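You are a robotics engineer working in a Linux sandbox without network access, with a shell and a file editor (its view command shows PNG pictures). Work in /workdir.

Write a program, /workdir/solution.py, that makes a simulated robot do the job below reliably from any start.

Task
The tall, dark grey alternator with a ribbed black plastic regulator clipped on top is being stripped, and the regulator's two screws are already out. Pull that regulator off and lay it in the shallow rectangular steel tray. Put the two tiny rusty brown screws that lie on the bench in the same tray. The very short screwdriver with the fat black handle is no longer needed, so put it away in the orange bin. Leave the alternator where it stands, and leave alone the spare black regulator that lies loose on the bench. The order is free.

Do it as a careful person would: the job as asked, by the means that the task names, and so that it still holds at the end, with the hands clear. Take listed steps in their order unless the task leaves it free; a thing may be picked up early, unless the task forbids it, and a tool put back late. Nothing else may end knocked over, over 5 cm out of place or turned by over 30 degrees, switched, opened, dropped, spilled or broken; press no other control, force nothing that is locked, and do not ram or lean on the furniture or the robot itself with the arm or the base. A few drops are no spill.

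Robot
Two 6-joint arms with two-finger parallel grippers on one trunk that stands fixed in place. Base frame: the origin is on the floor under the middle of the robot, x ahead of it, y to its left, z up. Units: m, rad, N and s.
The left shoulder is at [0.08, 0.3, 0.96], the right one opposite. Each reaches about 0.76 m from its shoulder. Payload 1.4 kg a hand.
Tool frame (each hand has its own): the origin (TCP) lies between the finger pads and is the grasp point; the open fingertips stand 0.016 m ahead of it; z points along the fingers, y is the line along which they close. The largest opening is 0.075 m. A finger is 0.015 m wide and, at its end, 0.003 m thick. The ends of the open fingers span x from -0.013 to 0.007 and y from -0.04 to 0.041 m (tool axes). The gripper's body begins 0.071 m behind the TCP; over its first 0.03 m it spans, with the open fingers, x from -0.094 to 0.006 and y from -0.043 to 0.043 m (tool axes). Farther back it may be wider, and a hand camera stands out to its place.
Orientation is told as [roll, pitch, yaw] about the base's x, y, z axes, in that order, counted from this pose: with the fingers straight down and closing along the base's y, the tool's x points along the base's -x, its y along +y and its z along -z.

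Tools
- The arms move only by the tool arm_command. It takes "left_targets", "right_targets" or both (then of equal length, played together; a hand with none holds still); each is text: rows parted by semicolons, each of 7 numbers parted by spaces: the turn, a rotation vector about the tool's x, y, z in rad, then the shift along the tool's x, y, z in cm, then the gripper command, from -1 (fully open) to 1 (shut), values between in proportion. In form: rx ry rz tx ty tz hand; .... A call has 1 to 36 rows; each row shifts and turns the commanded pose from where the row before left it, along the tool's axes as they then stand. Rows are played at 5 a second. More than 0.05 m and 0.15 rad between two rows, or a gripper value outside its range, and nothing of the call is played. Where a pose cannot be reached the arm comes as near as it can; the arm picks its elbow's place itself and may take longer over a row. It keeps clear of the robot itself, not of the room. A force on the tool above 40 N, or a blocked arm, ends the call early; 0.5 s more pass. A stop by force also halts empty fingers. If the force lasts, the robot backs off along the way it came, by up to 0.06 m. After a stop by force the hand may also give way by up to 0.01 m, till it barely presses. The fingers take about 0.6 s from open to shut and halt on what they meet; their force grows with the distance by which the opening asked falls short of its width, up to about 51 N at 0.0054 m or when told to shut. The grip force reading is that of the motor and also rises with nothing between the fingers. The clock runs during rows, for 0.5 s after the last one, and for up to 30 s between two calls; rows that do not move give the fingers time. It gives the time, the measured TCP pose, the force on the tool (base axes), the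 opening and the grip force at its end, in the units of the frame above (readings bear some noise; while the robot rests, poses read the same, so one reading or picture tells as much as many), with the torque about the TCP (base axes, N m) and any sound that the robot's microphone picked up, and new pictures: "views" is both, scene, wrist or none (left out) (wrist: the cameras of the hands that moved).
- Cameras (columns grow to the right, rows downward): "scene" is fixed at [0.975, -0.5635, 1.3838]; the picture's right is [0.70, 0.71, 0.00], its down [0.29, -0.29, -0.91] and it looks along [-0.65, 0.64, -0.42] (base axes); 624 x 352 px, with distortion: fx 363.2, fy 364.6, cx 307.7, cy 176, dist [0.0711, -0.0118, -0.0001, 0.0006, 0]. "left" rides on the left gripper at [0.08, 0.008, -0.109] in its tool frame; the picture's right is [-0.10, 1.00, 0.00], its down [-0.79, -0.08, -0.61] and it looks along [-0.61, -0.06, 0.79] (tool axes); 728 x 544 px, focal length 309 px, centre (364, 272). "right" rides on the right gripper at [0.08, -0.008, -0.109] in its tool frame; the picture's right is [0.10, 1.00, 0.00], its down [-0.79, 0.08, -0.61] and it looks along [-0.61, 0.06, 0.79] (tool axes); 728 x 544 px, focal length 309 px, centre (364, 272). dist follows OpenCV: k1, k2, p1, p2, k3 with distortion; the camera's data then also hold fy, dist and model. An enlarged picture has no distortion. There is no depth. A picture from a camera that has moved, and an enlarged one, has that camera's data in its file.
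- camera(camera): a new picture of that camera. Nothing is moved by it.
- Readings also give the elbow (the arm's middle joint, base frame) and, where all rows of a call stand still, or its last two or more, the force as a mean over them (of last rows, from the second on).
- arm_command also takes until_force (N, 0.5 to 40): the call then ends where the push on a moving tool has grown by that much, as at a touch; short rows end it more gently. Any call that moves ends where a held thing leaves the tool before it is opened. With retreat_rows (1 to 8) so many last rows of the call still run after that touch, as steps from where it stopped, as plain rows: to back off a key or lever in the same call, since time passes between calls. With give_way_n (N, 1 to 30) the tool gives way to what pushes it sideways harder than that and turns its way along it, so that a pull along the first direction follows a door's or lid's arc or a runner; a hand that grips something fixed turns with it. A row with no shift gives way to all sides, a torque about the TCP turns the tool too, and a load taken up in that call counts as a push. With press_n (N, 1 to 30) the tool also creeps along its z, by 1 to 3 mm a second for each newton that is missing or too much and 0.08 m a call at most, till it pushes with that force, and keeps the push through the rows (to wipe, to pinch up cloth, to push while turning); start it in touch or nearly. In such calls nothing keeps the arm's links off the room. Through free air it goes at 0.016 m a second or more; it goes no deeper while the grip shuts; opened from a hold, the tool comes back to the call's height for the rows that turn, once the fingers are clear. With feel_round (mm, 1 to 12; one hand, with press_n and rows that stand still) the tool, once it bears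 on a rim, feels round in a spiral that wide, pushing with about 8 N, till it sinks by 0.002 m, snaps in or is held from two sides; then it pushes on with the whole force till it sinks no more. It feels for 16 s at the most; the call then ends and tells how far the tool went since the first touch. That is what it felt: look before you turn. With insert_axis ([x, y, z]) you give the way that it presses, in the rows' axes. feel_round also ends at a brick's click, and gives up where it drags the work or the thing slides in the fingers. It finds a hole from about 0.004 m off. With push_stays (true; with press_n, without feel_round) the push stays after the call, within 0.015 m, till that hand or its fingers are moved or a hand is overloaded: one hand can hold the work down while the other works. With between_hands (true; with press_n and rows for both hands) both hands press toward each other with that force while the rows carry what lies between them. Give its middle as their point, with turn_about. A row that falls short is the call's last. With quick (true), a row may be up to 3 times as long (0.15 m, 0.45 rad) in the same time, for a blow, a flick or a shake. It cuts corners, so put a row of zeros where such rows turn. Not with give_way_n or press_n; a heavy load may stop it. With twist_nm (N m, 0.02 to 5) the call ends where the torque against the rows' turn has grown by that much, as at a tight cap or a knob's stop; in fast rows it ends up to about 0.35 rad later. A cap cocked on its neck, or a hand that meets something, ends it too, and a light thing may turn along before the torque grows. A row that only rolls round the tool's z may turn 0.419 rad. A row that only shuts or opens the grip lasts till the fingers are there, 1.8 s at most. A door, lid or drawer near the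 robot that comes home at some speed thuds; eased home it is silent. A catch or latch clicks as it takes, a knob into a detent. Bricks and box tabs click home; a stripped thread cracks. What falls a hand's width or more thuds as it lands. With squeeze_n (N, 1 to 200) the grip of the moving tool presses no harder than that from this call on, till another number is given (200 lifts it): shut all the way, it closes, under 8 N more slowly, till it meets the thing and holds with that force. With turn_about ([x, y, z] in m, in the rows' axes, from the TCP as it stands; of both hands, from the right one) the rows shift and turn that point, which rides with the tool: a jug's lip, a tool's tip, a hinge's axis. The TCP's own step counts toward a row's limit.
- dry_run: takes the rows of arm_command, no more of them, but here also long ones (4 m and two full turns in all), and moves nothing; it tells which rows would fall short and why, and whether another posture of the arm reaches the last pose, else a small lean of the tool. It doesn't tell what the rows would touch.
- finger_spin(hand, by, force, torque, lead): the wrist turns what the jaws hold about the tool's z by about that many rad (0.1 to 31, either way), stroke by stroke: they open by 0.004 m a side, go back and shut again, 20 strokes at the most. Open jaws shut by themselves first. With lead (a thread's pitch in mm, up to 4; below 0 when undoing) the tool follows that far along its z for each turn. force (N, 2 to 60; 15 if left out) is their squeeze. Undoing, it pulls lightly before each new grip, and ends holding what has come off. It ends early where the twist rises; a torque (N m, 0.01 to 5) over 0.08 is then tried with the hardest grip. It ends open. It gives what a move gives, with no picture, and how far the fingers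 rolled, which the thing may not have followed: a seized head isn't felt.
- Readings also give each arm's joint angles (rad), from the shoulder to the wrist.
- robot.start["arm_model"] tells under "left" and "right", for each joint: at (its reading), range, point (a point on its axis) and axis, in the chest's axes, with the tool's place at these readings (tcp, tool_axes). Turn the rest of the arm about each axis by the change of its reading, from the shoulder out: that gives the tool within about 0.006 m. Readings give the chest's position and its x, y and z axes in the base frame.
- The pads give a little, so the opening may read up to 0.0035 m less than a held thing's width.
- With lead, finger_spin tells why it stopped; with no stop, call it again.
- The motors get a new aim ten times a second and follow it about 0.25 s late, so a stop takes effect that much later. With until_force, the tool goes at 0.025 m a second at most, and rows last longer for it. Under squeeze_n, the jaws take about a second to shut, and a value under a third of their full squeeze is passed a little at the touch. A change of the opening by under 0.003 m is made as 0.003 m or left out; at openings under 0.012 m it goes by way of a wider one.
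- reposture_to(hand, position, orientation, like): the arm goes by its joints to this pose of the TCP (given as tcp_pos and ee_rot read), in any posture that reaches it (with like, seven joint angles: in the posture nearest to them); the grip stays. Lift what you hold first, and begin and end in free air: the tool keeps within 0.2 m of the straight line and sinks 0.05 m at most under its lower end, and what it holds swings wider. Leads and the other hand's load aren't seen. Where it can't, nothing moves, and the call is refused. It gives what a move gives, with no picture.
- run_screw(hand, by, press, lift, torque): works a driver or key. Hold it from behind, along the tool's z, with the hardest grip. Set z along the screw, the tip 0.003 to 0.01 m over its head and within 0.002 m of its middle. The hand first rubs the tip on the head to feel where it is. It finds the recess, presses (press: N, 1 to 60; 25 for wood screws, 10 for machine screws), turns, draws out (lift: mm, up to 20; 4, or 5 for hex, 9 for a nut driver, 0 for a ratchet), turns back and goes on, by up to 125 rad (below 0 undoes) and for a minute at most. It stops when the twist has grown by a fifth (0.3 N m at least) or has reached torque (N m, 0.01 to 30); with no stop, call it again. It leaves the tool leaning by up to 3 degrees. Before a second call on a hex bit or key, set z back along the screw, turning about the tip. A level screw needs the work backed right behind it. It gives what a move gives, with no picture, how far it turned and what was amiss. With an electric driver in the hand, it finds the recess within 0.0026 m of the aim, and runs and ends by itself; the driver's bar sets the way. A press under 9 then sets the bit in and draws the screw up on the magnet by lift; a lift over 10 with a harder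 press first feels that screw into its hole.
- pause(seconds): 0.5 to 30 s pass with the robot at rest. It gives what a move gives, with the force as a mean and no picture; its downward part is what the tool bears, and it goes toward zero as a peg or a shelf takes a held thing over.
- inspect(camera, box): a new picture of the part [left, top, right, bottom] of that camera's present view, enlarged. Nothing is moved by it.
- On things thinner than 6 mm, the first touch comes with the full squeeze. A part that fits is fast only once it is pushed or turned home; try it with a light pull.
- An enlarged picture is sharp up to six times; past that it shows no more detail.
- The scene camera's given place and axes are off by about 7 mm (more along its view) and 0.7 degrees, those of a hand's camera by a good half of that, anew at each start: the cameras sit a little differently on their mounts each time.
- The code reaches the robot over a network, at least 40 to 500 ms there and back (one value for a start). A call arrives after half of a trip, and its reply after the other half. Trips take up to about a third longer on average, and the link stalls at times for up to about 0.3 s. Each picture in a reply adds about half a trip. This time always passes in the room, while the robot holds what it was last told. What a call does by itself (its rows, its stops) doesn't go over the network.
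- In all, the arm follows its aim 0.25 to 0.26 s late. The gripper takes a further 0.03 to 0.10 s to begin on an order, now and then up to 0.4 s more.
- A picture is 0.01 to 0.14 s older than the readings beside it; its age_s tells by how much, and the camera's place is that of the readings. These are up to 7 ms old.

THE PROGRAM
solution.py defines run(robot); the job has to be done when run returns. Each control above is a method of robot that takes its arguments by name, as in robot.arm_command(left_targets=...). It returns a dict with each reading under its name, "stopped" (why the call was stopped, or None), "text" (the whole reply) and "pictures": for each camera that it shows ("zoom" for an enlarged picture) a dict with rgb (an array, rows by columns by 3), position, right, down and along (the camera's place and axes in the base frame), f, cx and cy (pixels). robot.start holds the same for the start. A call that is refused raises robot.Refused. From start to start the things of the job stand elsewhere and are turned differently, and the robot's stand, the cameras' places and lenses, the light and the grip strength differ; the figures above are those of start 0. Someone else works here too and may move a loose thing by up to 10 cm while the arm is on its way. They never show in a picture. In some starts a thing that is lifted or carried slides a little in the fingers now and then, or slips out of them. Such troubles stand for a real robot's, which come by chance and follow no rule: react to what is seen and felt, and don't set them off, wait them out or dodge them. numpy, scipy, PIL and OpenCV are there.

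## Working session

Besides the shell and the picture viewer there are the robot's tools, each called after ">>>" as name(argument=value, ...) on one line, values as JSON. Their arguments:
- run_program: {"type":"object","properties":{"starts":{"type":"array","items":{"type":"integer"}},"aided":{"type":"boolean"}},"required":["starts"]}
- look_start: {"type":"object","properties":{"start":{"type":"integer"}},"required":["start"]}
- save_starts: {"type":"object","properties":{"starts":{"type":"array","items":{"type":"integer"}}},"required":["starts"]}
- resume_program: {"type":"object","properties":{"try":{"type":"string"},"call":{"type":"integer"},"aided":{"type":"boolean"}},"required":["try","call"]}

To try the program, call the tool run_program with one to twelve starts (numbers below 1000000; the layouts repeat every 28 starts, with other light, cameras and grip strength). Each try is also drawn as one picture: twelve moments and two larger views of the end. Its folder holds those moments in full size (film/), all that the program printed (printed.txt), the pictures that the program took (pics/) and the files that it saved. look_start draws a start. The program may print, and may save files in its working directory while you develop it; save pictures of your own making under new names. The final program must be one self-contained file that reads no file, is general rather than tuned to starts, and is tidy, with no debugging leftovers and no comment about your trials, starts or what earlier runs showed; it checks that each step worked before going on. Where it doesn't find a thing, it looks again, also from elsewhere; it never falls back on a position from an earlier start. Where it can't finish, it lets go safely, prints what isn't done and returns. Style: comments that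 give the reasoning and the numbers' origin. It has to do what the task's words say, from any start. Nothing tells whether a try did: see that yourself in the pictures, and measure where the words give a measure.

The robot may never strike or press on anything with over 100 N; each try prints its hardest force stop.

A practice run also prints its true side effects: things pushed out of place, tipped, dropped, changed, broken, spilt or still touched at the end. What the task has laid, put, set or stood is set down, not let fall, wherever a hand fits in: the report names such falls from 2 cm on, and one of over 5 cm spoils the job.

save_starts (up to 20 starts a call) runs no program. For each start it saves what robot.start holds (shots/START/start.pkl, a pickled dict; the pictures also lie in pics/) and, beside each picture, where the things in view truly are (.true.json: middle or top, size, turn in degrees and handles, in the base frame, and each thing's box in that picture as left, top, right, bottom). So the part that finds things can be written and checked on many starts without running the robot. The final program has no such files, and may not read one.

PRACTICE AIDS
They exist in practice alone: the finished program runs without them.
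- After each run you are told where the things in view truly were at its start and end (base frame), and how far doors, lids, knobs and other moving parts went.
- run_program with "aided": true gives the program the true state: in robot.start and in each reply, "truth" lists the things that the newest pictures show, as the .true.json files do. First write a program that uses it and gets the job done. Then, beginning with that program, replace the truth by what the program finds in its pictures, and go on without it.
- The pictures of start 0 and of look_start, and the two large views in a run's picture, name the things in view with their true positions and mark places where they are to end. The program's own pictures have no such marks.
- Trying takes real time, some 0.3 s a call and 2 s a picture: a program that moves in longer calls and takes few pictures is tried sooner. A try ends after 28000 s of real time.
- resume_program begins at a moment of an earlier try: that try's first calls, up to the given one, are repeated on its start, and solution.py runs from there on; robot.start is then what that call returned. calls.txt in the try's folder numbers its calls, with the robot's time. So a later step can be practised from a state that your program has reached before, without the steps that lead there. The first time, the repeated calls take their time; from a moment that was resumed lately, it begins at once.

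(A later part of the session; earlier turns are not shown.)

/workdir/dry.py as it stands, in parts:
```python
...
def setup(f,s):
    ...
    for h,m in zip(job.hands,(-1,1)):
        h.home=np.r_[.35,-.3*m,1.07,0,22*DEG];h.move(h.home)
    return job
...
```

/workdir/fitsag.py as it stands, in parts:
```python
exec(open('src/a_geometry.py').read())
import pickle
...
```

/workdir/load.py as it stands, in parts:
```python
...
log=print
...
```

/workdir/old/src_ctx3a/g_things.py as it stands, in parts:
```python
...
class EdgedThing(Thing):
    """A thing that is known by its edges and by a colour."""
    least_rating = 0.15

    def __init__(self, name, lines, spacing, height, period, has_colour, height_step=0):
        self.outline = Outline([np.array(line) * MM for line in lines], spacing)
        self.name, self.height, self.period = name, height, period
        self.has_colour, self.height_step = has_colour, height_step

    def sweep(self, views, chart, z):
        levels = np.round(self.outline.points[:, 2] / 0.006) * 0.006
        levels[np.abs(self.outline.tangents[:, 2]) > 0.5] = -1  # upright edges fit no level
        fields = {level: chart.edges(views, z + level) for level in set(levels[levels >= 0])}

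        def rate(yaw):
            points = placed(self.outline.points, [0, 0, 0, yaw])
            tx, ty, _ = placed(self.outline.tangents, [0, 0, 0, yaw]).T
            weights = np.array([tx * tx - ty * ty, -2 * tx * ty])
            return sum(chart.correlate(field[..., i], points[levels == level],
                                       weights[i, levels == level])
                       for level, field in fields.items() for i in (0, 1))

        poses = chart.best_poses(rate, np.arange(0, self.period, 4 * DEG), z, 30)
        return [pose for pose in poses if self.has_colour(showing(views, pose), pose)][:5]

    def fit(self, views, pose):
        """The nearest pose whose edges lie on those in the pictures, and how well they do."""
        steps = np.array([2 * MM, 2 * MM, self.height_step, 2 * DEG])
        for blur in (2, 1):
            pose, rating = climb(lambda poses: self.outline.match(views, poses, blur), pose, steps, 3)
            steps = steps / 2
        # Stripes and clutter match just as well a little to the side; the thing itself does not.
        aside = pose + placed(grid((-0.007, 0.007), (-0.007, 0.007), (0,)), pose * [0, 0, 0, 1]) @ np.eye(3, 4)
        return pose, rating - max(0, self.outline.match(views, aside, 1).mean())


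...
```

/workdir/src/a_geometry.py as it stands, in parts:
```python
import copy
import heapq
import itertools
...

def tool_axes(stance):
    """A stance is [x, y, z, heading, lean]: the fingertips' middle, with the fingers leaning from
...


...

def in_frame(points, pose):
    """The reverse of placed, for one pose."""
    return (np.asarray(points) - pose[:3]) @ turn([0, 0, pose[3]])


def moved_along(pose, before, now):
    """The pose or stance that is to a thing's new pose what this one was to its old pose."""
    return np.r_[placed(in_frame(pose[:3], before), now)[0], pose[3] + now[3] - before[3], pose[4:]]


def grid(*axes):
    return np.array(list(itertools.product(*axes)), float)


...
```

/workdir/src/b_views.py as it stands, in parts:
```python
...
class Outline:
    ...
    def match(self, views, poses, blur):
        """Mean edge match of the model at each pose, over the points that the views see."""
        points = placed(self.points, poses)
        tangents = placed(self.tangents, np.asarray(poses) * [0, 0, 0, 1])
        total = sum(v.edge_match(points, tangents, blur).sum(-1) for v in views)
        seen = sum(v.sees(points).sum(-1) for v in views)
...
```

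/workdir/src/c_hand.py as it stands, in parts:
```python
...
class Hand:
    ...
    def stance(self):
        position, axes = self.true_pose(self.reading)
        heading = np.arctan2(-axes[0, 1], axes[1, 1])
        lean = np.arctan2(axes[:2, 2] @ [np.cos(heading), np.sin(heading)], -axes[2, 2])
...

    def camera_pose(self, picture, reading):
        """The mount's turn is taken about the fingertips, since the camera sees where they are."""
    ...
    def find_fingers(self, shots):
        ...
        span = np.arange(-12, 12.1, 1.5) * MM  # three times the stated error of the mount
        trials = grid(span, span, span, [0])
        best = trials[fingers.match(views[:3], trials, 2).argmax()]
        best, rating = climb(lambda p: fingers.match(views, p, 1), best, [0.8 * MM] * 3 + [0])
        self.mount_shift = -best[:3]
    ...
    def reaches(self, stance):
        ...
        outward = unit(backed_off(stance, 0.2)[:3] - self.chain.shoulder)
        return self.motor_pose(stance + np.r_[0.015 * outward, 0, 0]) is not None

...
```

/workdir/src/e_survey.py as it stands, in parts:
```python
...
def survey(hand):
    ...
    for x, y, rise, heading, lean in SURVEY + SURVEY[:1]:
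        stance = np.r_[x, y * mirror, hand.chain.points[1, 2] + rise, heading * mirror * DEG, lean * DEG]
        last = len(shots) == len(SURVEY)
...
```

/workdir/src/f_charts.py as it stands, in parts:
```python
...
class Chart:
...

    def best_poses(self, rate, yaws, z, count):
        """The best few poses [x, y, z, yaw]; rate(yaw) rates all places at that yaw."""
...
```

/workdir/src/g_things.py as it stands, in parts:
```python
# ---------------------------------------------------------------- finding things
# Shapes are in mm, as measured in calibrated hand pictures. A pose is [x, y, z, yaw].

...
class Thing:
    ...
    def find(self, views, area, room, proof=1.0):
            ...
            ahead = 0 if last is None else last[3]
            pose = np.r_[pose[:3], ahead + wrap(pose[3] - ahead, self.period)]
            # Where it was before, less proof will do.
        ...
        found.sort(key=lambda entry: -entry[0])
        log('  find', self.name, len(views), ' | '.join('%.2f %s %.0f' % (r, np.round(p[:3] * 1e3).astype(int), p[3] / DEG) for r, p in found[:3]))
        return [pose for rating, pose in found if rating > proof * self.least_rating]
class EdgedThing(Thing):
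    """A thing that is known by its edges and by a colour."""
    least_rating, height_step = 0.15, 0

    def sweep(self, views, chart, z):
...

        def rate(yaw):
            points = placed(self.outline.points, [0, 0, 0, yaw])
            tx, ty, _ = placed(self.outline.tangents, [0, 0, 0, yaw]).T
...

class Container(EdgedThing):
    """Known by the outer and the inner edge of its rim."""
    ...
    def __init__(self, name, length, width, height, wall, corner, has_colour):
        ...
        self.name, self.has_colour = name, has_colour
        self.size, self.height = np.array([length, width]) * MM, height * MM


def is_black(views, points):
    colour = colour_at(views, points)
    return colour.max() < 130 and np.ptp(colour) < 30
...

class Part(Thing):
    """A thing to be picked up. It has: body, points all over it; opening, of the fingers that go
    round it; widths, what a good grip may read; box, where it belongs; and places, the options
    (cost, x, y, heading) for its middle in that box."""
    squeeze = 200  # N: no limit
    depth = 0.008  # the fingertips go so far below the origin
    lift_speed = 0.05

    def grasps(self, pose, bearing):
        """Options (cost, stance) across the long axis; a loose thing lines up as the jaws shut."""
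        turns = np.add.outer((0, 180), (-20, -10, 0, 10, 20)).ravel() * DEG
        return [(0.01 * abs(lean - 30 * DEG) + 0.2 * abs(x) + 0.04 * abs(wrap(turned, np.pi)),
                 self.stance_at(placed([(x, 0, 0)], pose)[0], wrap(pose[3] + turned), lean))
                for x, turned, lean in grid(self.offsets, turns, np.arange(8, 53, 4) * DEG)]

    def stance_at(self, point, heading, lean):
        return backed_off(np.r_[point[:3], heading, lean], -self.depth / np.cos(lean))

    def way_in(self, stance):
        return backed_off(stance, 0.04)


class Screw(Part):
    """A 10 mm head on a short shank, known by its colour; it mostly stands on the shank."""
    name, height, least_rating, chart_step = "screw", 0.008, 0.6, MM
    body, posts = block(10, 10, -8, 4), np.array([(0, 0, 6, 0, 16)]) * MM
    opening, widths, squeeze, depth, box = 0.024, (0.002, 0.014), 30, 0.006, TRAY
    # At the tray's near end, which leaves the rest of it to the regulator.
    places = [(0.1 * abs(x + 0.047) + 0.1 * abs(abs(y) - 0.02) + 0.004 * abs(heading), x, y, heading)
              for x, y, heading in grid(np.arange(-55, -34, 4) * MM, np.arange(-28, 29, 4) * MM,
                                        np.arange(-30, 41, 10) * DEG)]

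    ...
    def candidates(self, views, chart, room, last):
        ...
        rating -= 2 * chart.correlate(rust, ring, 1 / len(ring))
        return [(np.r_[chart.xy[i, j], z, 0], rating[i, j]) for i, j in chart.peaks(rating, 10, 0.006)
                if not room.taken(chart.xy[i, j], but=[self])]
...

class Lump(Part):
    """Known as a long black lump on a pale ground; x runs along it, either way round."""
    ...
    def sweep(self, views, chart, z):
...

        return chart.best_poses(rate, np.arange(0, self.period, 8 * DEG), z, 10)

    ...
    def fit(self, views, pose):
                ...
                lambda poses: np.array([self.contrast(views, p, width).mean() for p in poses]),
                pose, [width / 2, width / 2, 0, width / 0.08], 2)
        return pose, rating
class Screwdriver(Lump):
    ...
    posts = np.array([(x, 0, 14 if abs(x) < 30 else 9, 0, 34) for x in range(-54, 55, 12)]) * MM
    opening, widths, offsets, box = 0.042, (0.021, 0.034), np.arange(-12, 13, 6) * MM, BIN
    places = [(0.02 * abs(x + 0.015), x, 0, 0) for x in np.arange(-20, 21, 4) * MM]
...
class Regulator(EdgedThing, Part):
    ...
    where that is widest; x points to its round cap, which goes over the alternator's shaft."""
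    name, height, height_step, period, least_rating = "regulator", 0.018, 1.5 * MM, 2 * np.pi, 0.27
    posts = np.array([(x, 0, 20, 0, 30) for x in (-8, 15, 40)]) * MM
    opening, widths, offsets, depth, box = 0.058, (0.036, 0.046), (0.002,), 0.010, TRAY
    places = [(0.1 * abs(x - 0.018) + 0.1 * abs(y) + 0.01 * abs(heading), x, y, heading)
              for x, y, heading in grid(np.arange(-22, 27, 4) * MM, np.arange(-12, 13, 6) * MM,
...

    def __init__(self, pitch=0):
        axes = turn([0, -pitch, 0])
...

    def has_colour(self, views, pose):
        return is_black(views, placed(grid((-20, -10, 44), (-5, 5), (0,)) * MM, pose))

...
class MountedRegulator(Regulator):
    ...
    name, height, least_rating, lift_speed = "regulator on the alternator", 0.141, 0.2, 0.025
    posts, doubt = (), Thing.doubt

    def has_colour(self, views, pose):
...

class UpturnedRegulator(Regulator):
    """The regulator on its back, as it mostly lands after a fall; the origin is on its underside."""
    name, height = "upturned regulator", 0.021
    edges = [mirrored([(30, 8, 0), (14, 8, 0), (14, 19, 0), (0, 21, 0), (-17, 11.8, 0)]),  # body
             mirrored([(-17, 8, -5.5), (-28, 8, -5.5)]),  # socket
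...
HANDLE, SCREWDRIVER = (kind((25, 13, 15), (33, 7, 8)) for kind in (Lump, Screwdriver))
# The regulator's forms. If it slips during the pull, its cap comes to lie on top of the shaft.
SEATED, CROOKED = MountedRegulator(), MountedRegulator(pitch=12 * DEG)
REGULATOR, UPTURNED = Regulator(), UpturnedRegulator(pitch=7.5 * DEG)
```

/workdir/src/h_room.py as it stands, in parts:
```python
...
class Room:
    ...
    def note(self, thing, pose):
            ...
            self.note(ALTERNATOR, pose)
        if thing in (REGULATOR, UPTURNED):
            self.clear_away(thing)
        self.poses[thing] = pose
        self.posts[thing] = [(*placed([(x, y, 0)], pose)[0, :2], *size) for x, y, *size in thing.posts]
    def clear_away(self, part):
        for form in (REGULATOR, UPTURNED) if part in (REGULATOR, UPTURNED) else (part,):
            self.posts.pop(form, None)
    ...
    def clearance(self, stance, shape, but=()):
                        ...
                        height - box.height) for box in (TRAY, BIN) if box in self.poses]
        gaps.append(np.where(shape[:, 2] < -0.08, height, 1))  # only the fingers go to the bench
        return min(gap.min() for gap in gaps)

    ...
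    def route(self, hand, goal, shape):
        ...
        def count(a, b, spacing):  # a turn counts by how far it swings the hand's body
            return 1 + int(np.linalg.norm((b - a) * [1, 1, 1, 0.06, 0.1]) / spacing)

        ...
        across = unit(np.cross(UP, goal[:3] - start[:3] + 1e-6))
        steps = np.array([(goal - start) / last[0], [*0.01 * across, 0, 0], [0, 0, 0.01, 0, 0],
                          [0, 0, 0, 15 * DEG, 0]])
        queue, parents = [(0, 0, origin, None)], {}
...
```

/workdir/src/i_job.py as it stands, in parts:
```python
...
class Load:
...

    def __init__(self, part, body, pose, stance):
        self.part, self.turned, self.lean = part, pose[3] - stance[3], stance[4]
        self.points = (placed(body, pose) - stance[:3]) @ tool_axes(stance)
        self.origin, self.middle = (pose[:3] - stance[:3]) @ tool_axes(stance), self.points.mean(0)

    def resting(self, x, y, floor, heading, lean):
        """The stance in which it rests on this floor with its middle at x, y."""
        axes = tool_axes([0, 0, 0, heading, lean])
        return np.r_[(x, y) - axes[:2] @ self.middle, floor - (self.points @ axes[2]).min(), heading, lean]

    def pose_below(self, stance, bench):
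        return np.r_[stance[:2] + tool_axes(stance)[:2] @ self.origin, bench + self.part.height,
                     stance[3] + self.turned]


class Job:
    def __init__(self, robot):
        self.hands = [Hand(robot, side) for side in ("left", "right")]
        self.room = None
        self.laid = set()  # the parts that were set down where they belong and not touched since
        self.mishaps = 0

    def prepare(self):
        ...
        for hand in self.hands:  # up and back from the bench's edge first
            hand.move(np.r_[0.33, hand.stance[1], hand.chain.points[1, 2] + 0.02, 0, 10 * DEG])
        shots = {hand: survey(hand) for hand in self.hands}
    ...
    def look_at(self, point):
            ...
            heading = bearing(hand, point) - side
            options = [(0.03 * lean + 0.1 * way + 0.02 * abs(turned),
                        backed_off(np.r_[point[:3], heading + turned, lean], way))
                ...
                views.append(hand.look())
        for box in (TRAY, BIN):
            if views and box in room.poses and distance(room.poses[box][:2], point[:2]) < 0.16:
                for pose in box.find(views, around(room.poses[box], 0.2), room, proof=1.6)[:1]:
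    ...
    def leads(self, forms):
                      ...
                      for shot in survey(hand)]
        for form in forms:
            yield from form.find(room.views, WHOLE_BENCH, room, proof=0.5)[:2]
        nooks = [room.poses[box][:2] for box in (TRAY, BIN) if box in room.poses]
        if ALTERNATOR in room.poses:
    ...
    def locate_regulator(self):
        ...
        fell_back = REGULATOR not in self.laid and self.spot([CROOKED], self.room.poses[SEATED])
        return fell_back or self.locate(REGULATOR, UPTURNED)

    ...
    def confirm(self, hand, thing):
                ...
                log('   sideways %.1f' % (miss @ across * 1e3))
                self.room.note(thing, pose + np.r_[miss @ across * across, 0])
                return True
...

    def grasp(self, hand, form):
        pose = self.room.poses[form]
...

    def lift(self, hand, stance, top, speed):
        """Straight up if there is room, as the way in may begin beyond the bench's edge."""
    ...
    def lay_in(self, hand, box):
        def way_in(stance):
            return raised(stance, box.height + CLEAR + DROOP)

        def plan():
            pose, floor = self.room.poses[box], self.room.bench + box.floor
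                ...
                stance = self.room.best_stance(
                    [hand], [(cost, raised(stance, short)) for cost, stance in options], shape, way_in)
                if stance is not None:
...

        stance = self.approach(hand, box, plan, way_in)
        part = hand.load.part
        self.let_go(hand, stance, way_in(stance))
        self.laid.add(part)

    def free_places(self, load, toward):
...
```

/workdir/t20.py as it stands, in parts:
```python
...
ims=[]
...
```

View /workdir/v/a.png

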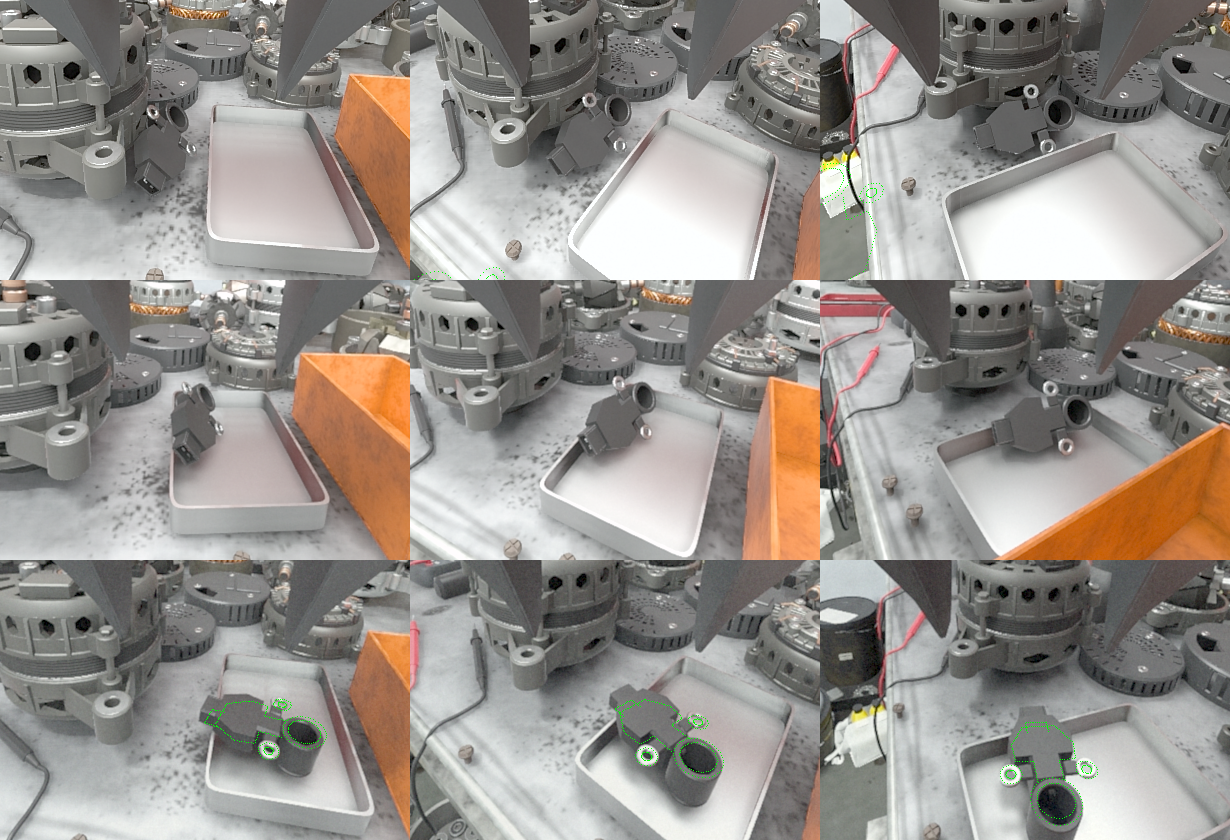

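```bash
cd /workdir && cp -r src old/src_ctx5b && python3 - <<'E'
def edit(p,*pairs):
    s=open(p).read()
    for old,new in pairs:
        if isinstance(old,tuple):
            a=s.index(old[0]);b=s.index(old[1],a);s=s[:a]+new+s[b:]
        else:
            assert s.count(old)==1,(p,old,s.count(old));s=s.replace(old,new)
    open(p,'w').write(s)
edit('src/a_geometry.py',
("import heapq","import functools\nimport heapq"),
(("def tool_axes","def in_frame"),'''def posed(point, yaw=0.0, pitch=0.0, roll=0.0):
    """A pose: a thing is pitched nose up, rolled about the level line ahead, and then yawed."""
    return np.array([*point[:3], yaw, pitch, roll], float)


def tool_axes(stance):
    """A stance is the pose of the fingertips' middle. Its angles are called heading, lean and
    tilt: the fingers lean from straight down toward the heading, and close across it."""
    return turn([0, 0, stance[3]]) @ turn([stance[5], 0, 0]) @ turn([0, -stance[4], 0]) @ FINGERS_DOWN


def raised(stance, height):
    return stance + posed(height * UP)


def backed_off(stance, way):
    return stance - posed(way * tool_axes(stance)[:, 2])


def placed(points, poses):
    """Points (n, 3) of a thing at each pose of (..., 6): gives (..., n, 3)."""
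    poses = np.asarray(poses, float)[..., None, :]
    xyz = list(np.asarray(points, float).reshape(-1, 3).T)
    for angle, i, j in ((poses[..., 4], 0, 2), (poses[..., 5], 1, 2), (poses[..., 3], 0, 1)):
        if angle.any():
            c, s = np.cos(angle), np.sin(angle)
            xyz[i], xyz[j] = c * xyz[i] - s * xyz[j], s * xyz[i] + c * xyz[j]
    return np.stack(np.broadcast_arrays(*xyz), -1) + poses[..., :3]


def turned(points, poses):
    return placed(points, np.multiply(poses, (0, 0, 0, 1, 1, 1)))


'''),
('"""The reverse of placed, for one pose."""','"""The reverse of placed, for one level pose."""'),
(("def moved_along","def grid"),'''def moved_along(pose, before, now):
    """The pose or stance that is to a thing's new pose what this one was to its old pose."""
    point = now[:3] + turn([0, 0, now[3]]) @ in_frame(pose[:3], before)
    return posed(point, pose[3] + now[3] - before[3], *pose[4:])


'''))
edit('src/b_views.py',("        points = placed(self.points, poses)\n        tangents = placed(self.tangents, np.asarray(poses) * [0, 0, 0, 1])\n","        points, tangents = placed(self.points, poses), turned(self.tangents, poses)\n"))
edit('src/c_hand.py',
(("        heading = np.arctan2(-axes[0, 1]","    def camera_pose"),'''        heading, tilt, nod = Rotation.from_matrix(axes @ FINGERS_DOWN).as_euler("ZXY")
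        return posed(position + axes @ TIP, heading, -nod, tilt)

'''),
("grid(span, span, span, [0])","grid(span, span, span, [0], [0], [0])"),
("[0.8 * MM] * 3 + [0])","posed([0.8 * MM] * 3))"),
("stance + np.r_[0.015 * outward, 0, 0]","stance + posed(0.015 * outward)"))
edit('src/e_survey.py',("np.r_[x, y * mirror, hand.chain.points[1, 2] + rise, heading * mirror * DEG, lean * DEG]","posed((x, y * mirror, hand.chain.points[1, 2] + rise), heading * mirror * DEG, lean * DEG)"))
s=open('src/f_charts.py').read();a=s.index("    def best_poses")
open('src/f_charts.py','w').write(s[:a]+'''    def best_poses(self, rate, poses, count):
        """The best few of these poses, shifted to any place; rate(pose) rates all its shifts."""
        rating, best = np.zeros(self.xy.shape[:2]), np.zeros(self.xy.shape[:2], int)
        for index, pose in enumerate(poses):
            new = rate(pose)
            best[new > rating] = index
            rating = np.maximum(rating, new)
        return [np.r_[self.xy[i, j], poses[best[i, j], 2:]] for i, j in self.peaks(rating, count, 0.01)]
''')
edit('src/g_things.py',
(" A pose is [x, y, z, yaw].",""),
("pose = np.r_[pose[:3], ahead + wrap(pose[3] - ahead, self.period)]","pose = posed(pose, ahead + wrap(pose[3] - ahead, self.period), *pose[4:])"),
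("""'%.2f %s %.0f' % (r, np.round(p[:3] * 1e3).astype(int), p[3] / DEG)""","""'%.2f %s %s' % (r, np.round(p[:3] * 1e3).astype(int), np.round(p[3:] / DEG).astype(int))"""),
(("    least_rating, height_step = 0.15, 0","class Container"),'''    least_rating = 0.15
    rises, pitches, rolls, yaw_step = (0,), (0,), (0,), 4 * DEG  # how the sweep lays it
    steps = posed((2 * MM, 2 * MM, 0), 2 * DEG)  # how the fit moves it

    def sweep(self, views, chart, z):
        field = functools.cache(lambda level: chart.edges(views, z + level))

        def rate(pose):
            points = placed(self.outline.points, pose)
            tx, ty, tz = turned(self.outline.tangents, pose).T
            levels = np.round((points[:, 2] - z) / 0.006) * 0.006
            weights = np.array([tx * tx - ty * ty, -2 * tx * ty])  # 0 for upright edges
            return sum(chart.correlate(field(level)[..., i], points[levels == level],
                                       weights[i, levels == level])
                       for level in set(levels[np.abs(tz) < 0.9]) for i in (0, 1))

        poses = grid([0], [0], np.add(z, self.rises), np.arange(0, self.period, self.yaw_step),
                     self.pitches, self.rolls)
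        return [pose for pose in chart.best_poses(rate, poses, 30)
                if self.has_colour(showing(views, pose), pose)][:5]

    def fit(self, views, pose):
        """The nearest pose whose edges lie on those in the pictures, and how well they do."""
        for blur in (2, 1):
            pose, rating = climb(lambda p: self.outline.match(views, p, blur), pose,
                                 self.steps * blur / 2, 3)
        # Stripes and clutter match just as well a little to the side; the thing itself does not.
        aside = [posed(point, *pose[3:]) for point in placed(grid((-7, 7), (-7, 7), (0,)) * MM, pose)]
        return pose, rating - max(0, self.outline.match(views, aside, 1).mean())


'''),
("        self.size, self.height = np.array([length, width]) * MM, height * MM\n","""        self.size, self.height = np.array([length, width]) * MM, height * MM

    def way_in(self, stance):
        return raised(stance, self.height + CLEAR + DROOP)
"""),
(("class Part(Thing):","class Screw(Part)"),'''class Part(Thing):
    """A thing to be picked up. It has: body, points all over it; grips, each an opening of the
    fingers and points on it that they may go round, the best grip first; widths, what a good grip
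    may read; box, where it belongs; and places, the options (cost, x, y, heading) for its middle
    in that box."""
    squeeze = 200  # N: no limit
    depth = 0.006  # the fingertips go so far below the point of the grip
    lift_speed = 0.05

    def grasps(self, pose, points, bearing):
        """Options (cost, stance) across the long axis; a loose thing lines up as the jaws shut.
        Tilted, the fingers get in between a thing and a wall."""
        options = []
        for flip, askew, tilt in grid((0, 180), np.arange(-40, 41, 10), np.arange(-30, 31, 15)) * DEG:
            heading, roll = wrap(pose[3] + flip + askew), np.cos(flip) * pose[5] + tilt
            if abs(wrap(heading - bearing)) < 110 * DEG:
                cost = 0.03 * abs(askew) + 0.01 * abs(tilt) + 0.004 * abs(roll)
                options += [(cost + 0.01 * abs(lean - 30 * DEG) + 0.2 * distance(point, points.mean(0)),
                             self.stance_at(at, heading, lean, roll))
                            for point, at in zip(points, placed(points, pose))
                            for lean in np.arange(6, 63, 4) * DEG]
        return options

    def stance_at(self, point, heading, lean, tilt=0):
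        return backed_off(posed(point, heading, lean, tilt), -self.depth / max(np.cos(lean), 0.7))

    def way_in(self, stance):
        return backed_off(stance, 0.04)


'''),
("    opening, widths, squeeze, depth, box = 0.024, (0.002, 0.014), 30, 0.006, TRAY","    grips, widths, squeeze, box = [(0.024, None)], (0.002, 0.014), 30, TRAY"),
("np.r_[chart.xy[i, j], z, 0], rating","posed((*chart.xy[i, j], z)), rating"),
(("    def grasps(self, pose, bearing):\n        return [(0.004 * abs(turned)","class Lump"),'''    def grasps(self, pose, points, bearing):
        """From any side; flat fingers get at it under the alternator's overhang."""
        return [(0.004 * abs(askew) + 0.006 * lean, self.stance_at(pose, bearing + askew, lean))
                for askew, lean in grid(np.arange(-90, 91, 10), np.arange(15, 66, 5)) * DEG]


'''),
("        def rate(yaw):\n            within, *sides = (chart.correlate(image, placed(points, [0, 0, 0, yaw]), 1 / len(points))","        def rate(pose):\n            within, *sides = (chart.correlate(image, turned(points, pose), 1 / len(points))"),
("chart.best_poses(rate, np.arange(0, self.period, 8 * DEG), z, 10)","chart.best_poses(rate, grid([0], [0], [z], np.arange(0, np.pi, 8 * DEG), [0], [0]), 10)"),
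("pose, [width / 2, width / 2, 0, width / 0.08], 2)","pose, posed((width / 2, width / 2, 0), width / 0.08), 2)"),
("    opening, widths, offsets, box = 0.042, (0.021, 0.034), np.arange(-12, 13, 6) * MM, BIN","    grips = [(0.042, grid(np.arange(-12, 13, 6), (-5, 0, 5), (0,)) * MM)]\n    widths, depth, box = (0.021, 0.036), 0.010, BIN"),
("    name, height, height_step, period, least_rating = \"regulator\", 0.018, 1.5 * MM, 2 * np.pi, 0.27\n","    name, height, period, least_rating = \"regulator\", 0.018, 2 * np.pi, 0.27\n    steps = posed((2 * MM, 2 * MM, 1.5 * MM), 2 * DEG)\n"),
("    opening, widths, offsets, depth, box = 0.058, (0.036, 0.046), (0.002,), 0.010, TRAY\n","    grips = [(opening * MM, np.array([point]) * MM)  # by its body, its socket or its cap\n             for opening, point in ((58, (2, 0, -5)), (34, (-22, 0, -7)), (48, (47, 0, -8)))]\n    widths, box = (0.009, 0.046), TRAY\n"),
(("    def __init__(self, pitch=0):","    def has_colour(self, views, pose):\n        return is_black(views, placed(grid((-20"),'''    def __init__(self):
        self.outline = Outline([np.array(line) * MM for line in self.edges], 1.5 * MM)

'''),
("    posts, doubt = (), Thing.doubt\n","    posts, doubt, grips, widths = (), Thing.doubt, Regulator.grips[:1], (0.036, 0.046)\n"),
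(("    def grasps(self, pose, bearing):\n        \"\"\"By the body's","    def way_in(self, stance):\n        \"\"\"Straight up: the shaft"),'''    def grasps(self, pose, points, bearing):
        """By the body's two sides, as upright as the arm's reach allows."""
        point = placed([(0.008, 0, -0.010)], pose)[0]
        return [(0.01 * lean, posed(point, wrap(pose[3] + flip), lean, np.cos(flip) * pose[5]))
                for flip, lean in grid((0, 180), np.arange(36, 72, 2)) * DEG]

'''),
(("class UpturnedRegulator","    edges = [mirrored([(30, 8, 0)"),'''class CrookedRegulator(MountedRegulator):
    """If it slips during the pull, its cap comes to lie on top of the shaft."""
    rises, pitches = (0.005,), (12 * DEG,)
    steps = posed((2 * MM, 2 * MM, 1.5 * MM), 2 * DEG, 3 * DEG, 3 * DEG)


class FallenRegulator(Regulator):
    """After a fall it may lean on the tray's rim or on the alternator."""
    name, height, least_rating, steps = "fallen regulator", 0.021, 0.33, CrookedRegulator.steps * 2
    rises, pitches, rolls = (0, 0.012), np.array([-10, 8, 26]) * DEG, np.arange(-50, 51, 25) * DEG
    yaw_step = 8 * DEG


class UpturnedRegulator(FallenRegulator):
    """Mostly it lands on its back; the origin is then on its underside."""
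'''),
(("# The regulator's forms.","REGULATOR, UPTURNED ="),"SEATED, CROOKED = MountedRegulator(), CrookedRegulator()\n"),
("REGULATOR, UPTURNED = Regulator(), UpturnedRegulator(pitch=7.5 * DEG)","REGULATOR, UPTURNED, FALLEN = LOOSE = Regulator(), UpturnedRegulator(), FallenRegulator()"))
edit('src/h_room.py',
("        if thing in (REGULATOR, UPTURNED):\n            self.clear_away(thing)\n","        self.clear_away(thing)\n"),
("for form in (REGULATOR, UPTURNED) if part in (REGULATOR, UPTURNED) else (part,):","for form in LOOSE if part in LOOSE else (part,):"),
("        gaps.append(np.where(shape[:, 2] < -0.08, height, 1))  # only the fingers go to the bench\n","        # Only the fingers go to the bench; the camera may dip below it, 2 cm short of its edge.\n        gaps.append(gap_to(self.front - 0.02 - points[:, 0], height)[shape[:, 2] < -0.08])\n"),
("[1, 1, 1, 0.06, 0.1]","[1, 1, 1, 0.06, 0.1, 0.1]"),
("""np.array([(goal - start) / last[0], [*0.01 * across, 0, 0], [0, 0, 0.01, 0, 0],
                          [0, 0, 0, 15 * DEG, 0]])""","""np.array([(goal - start) / last[0], posed(0.01 * across), posed(0.01 * UP),
                          posed((0, 0, 0), 15 * DEG)])"""))
edit('src/i_job.py',
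(("    def __init__(self, part, body, pose, stance):","class Job"),'''    def __init__(self, part, body, pose, stance):
        """The jaws have lined the thing up with themselves and centred it, but left its pitch."""
        axes, ahead = tool_axes(stance), np.sign(np.cos(pose[3] - stance[3]))
        self.part, self.flip = part, np.arccos(ahead)
        self.lean = stance[4] - ahead * pose[4]  # at which it is level
        self.origin = (pose[:3] - stance[:3]) @ axes * (1, 0, 1)
        lined_up = posed(pose, stance[3] + self.flip, pose[4], ahead * stance[5])
        self.points = self.origin + turned(body, lined_up) @ axes
        self.middle = self.points.mean(0)

    def resting(self, x, y, floor, heading, lean):
        """The stance in which it rests on this floor with its middle at x, y."""
        axes = tool_axes(posed((x, y, floor), heading, lean))
        xy = (x, y) - axes[:2] @ self.middle
        return posed((*xy, floor - (self.points @ axes[2]).min()), heading, lean)

    def pose_below(self, stance, bench):
        xy = stance[:2] + tool_axes(stance)[:2] @ self.origin
        return posed((*xy, bench + self.part.height), stance[3] + self.flip)


'''),
("np.r_[0.33, hand.stance[1], hand.chain.points[1, 2] + 0.02, 0, 10 * DEG]","posed((0.33, hand.stance[1], hand.chain.points[1, 2] + 0.02), 0, 10 * DEG)"),
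(("            options = [(0.03 * lean + 0.1 * way","        for box in (TRAY, BIN):\n            if views and"),'''            options = [(0.03 * lean + 0.1 * way + 0.02 * abs(askew),
                        backed_off(posed(point, heading + askew, lean), way))
                       for way, askew, lean in grid((0.11, 0.14, 0.18, 0.22),
                                                    np.arange(-20, 21, 10) * DEG,
                                                    np.arange(10, 61, 5) * DEG)]
            options = [(cost, stance) for cost, stance in options if stance[0] < farthest]
            stance = room.best_stance([hand], options, self.shape(hand, WIDEST),
                                      lambda s: raised(s, -0.025))
            if stance is not None:
                self.travel(hand, stance)
                if hand.load is None and hand.reading.opening < 0.04:  # they are in the view
                    hand.set_opening(WIDEST)
                views.append(hand.look())
'''),
("        for form in forms:\n            yield from form.find(room.views, WHOLE_BENCH, room, proof=0.5)[:2]\n","        yield from forms[0].find(room.views, WHOLE_BENCH, room, proof=0.5)[:2]\n"),
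("self.locate(REGULATOR, UPTURNED)","self.locate(*LOOSE)"),
("pose + np.r_[miss @ across * across, 0]","pose + posed(miss @ across * across)"),
(("    def grasp(self, hand, form):","    def lift(self"),'''    def way_in(self, form, stance):
        return (BIN if self.room.holds(BIN, form) else form).way_in(stance)

    def grasp(self, hand, form):
        """The opening and the stance of the grip with the most room, or None."""
        room, pose, found = self.room, self.room.poses[form], []
        but = [ALTERNATOR if isinstance(form, MountedRegulator) else form]
        for rank, (opening, points) in enumerate(form.grips):
            # No wall may come between the fingers, and neither of them below the bench.
            jaws = np.r_[gripper_points(opening), grid((0,), np.linspace(-1, 1, 17) * opening / 2, (0,))]
            options = [(cost, raised(stance, max(0, room.bench + 2 * MM - stance[2]
                                                 + abs(np.sin(stance[5])) * opening / 2)))
                       for cost, stance in form.grasps(pose, points, bearing(hand, pose))]
            stance = room.best_stance([hand], options, jaws, functools.partial(self.way_in, form), but)
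            if stance is not None:
                gap = min(room.clearance(stance, jaws, but), CLEAR)
                found.append((gap - 3 * MM * rank, opening, stance))
        return max(found, key=lambda entry: entry[0])[1:] if found else None

    def pick(self, hand, part, form):
        def plan():
            opening, stance = self.grasp(hand, form) or (hand.reading.opening, None)
            hand.set_opening(opening)
            return stance

        self.park(but=hand)
        stance = self.approach(hand, form, plan, functools.partial(self.way_in, form))
        top, opening = self.way_in(form, stance), hand.reading.opening
        if np.abs(self.go_in(hand, stance, top)).max() > 0.006:
            trouble = "met something"
        else:
            hand.set_opening(0, squeeze_n=form.squeeze)
            log('  grip %.1f' % (hand.reading.opening * 1e3), hand.reading.force)
            trouble = f"shut to {hand.reading.opening / MM:.1f} mm"
            if form.widths[0] < hand.reading.opening < form.widths[1]:
                hand.load = Load(part, form.body, self.room.poses[form], hand.stance)
                self.room.clear_away(part)
                self.laid.discard(part)
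                if self.lift(hand, stance, top, form.lift_speed):
                    return
                hand.load, trouble = None, "could not lift"
            hand.set_opening(opening)
        self.step(hand, top, 0.05)
        raise Trouble(f"the fingers {trouble} at the {form.name}")

'''),
("        def way_in(stance):\n            return raised(stance, box.height + CLEAR + DROOP)\n\n",""),
("for cost, stance in options], shape, way_in)","for cost, stance in options], shape, box.way_in)"),
("self.approach(hand, box, plan, way_in)","self.approach(hand, box, plan, box.way_in)"),
("self.let_go(hand, stance, way_in(stance))\n        self.laid","self.let_go(hand, stance, box.way_in(stance))\n        self.laid"),
("placed(footprint, [0, 0, 0, heading])","footprint @ turn([0, 0, -heading])"),
("self.shape(hand, part.opening), part.way_in)","self.shape(hand, part.grips[0][0]), part.way_in)"))
E
python3 - <<'E'
s=open('/workdir/dry.py').read()
s=s.replace("np.r_[.35,-.3*m,1.07,0,22*DEG]","np.r_[.35,-.3*m,1.07,0,22*DEG,0]")
open('/workdir/dry.py','w').write(s)
s=open('/workdir/t20.py').read()
s=s.replace("[-.03,.04,0,0]","[-.03,.04,0,0,0,0]").replace("for run,ns in [","for run,ns in [('017_start9',(9,10,11))]+[").replace("(2,6,10,1,5)","(2,6,10,0,1)").replace("('t1','t5')","('t1','t9','t0') or run[-3:]=='t10'")
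s=s.replace("REGULATOR.find(vs,around(c),room);","REGULATOR.find(vs,around(c),room);FALLEN.find(vs,around(c),room);")
open('/workdir/t20.py','w').write(s)
E
cd /workdir; grep -n "turned" src/*.py | grep -v "turned(" | head; (python3 dry.py 2 | grep -e stance -e time -e None -e TROU -e Error | cut -c1-110 | grep -v 'room [4-9][0-9]' | head -40) & python3 t20.py; wait
```

```text
src/g_things.py:379:class UpturnedRegulator(FallenRegulator):
src/g_things.py:400:REGULATOR, UPTURNED, FALLEN = LOOSE = Regulator(), UpturnedRegulator(), FallenRegulator()
  stance right (array([415.8, -53.8, 886. ,  34.7,  20. ,   0. ]), 'room 8.5')
  stance right (array([415.8, -53.8, 886. ,  34.7,  20. ,   0. ]), 'room 8.5')
  stance right (array([ 458.6, -145.1,  889. ,    0.5,   20. ,    0. ]), 'room 14.0')
None
time 0.8
  stance right (array([ 396. , -167.4,  886. ,   91.3,   15. ,    0. ]), 'room 13.1')
  stance right (array([ 396. , -167.4,  886. ,   91.3,   15. ,    0. ]), 'room 13.1')
  stance right (array([ 457.7, -113.1,  889. ,    0.5,   15. ,    0. ]), 'room 11.0')
None
time 0.7
  stance right None
  stance left (array([414.1, -48. , 891.3,   0. ,  32. ,   0. ]), 'room 10.0')
  stance right (array([407.8, -48. , 890. ,   0. ,  30. ,   0. ]), 'room 12.6')
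  stance right (array([407.8, -48. , 890. ,   0. ,  30. ,   0. ]), 'room 12.6')
  stance right (array([ 470.4, -252.9,  900.9,    0.5,   15. ,    0. ]), 'room 8.6')
None
time 108.8
  stance right (array([ 486.6,   30. , 1014.4,   12.5,   46. ,    0. ]), 'room 130.8')
  stance right (array([ 486.6,   30. , 1014.4,   12.5,   46. ,    0. ]), 'room 130.8')
  stance right (array([ 510.2, -128.7,  893. ,    0.5,   46. ,    0. ]), 'room 12.1')
None
time 4.4
Still running in the background as job /tmp/bash_jobs.1000/afd746822a97 (pid 5724).
```

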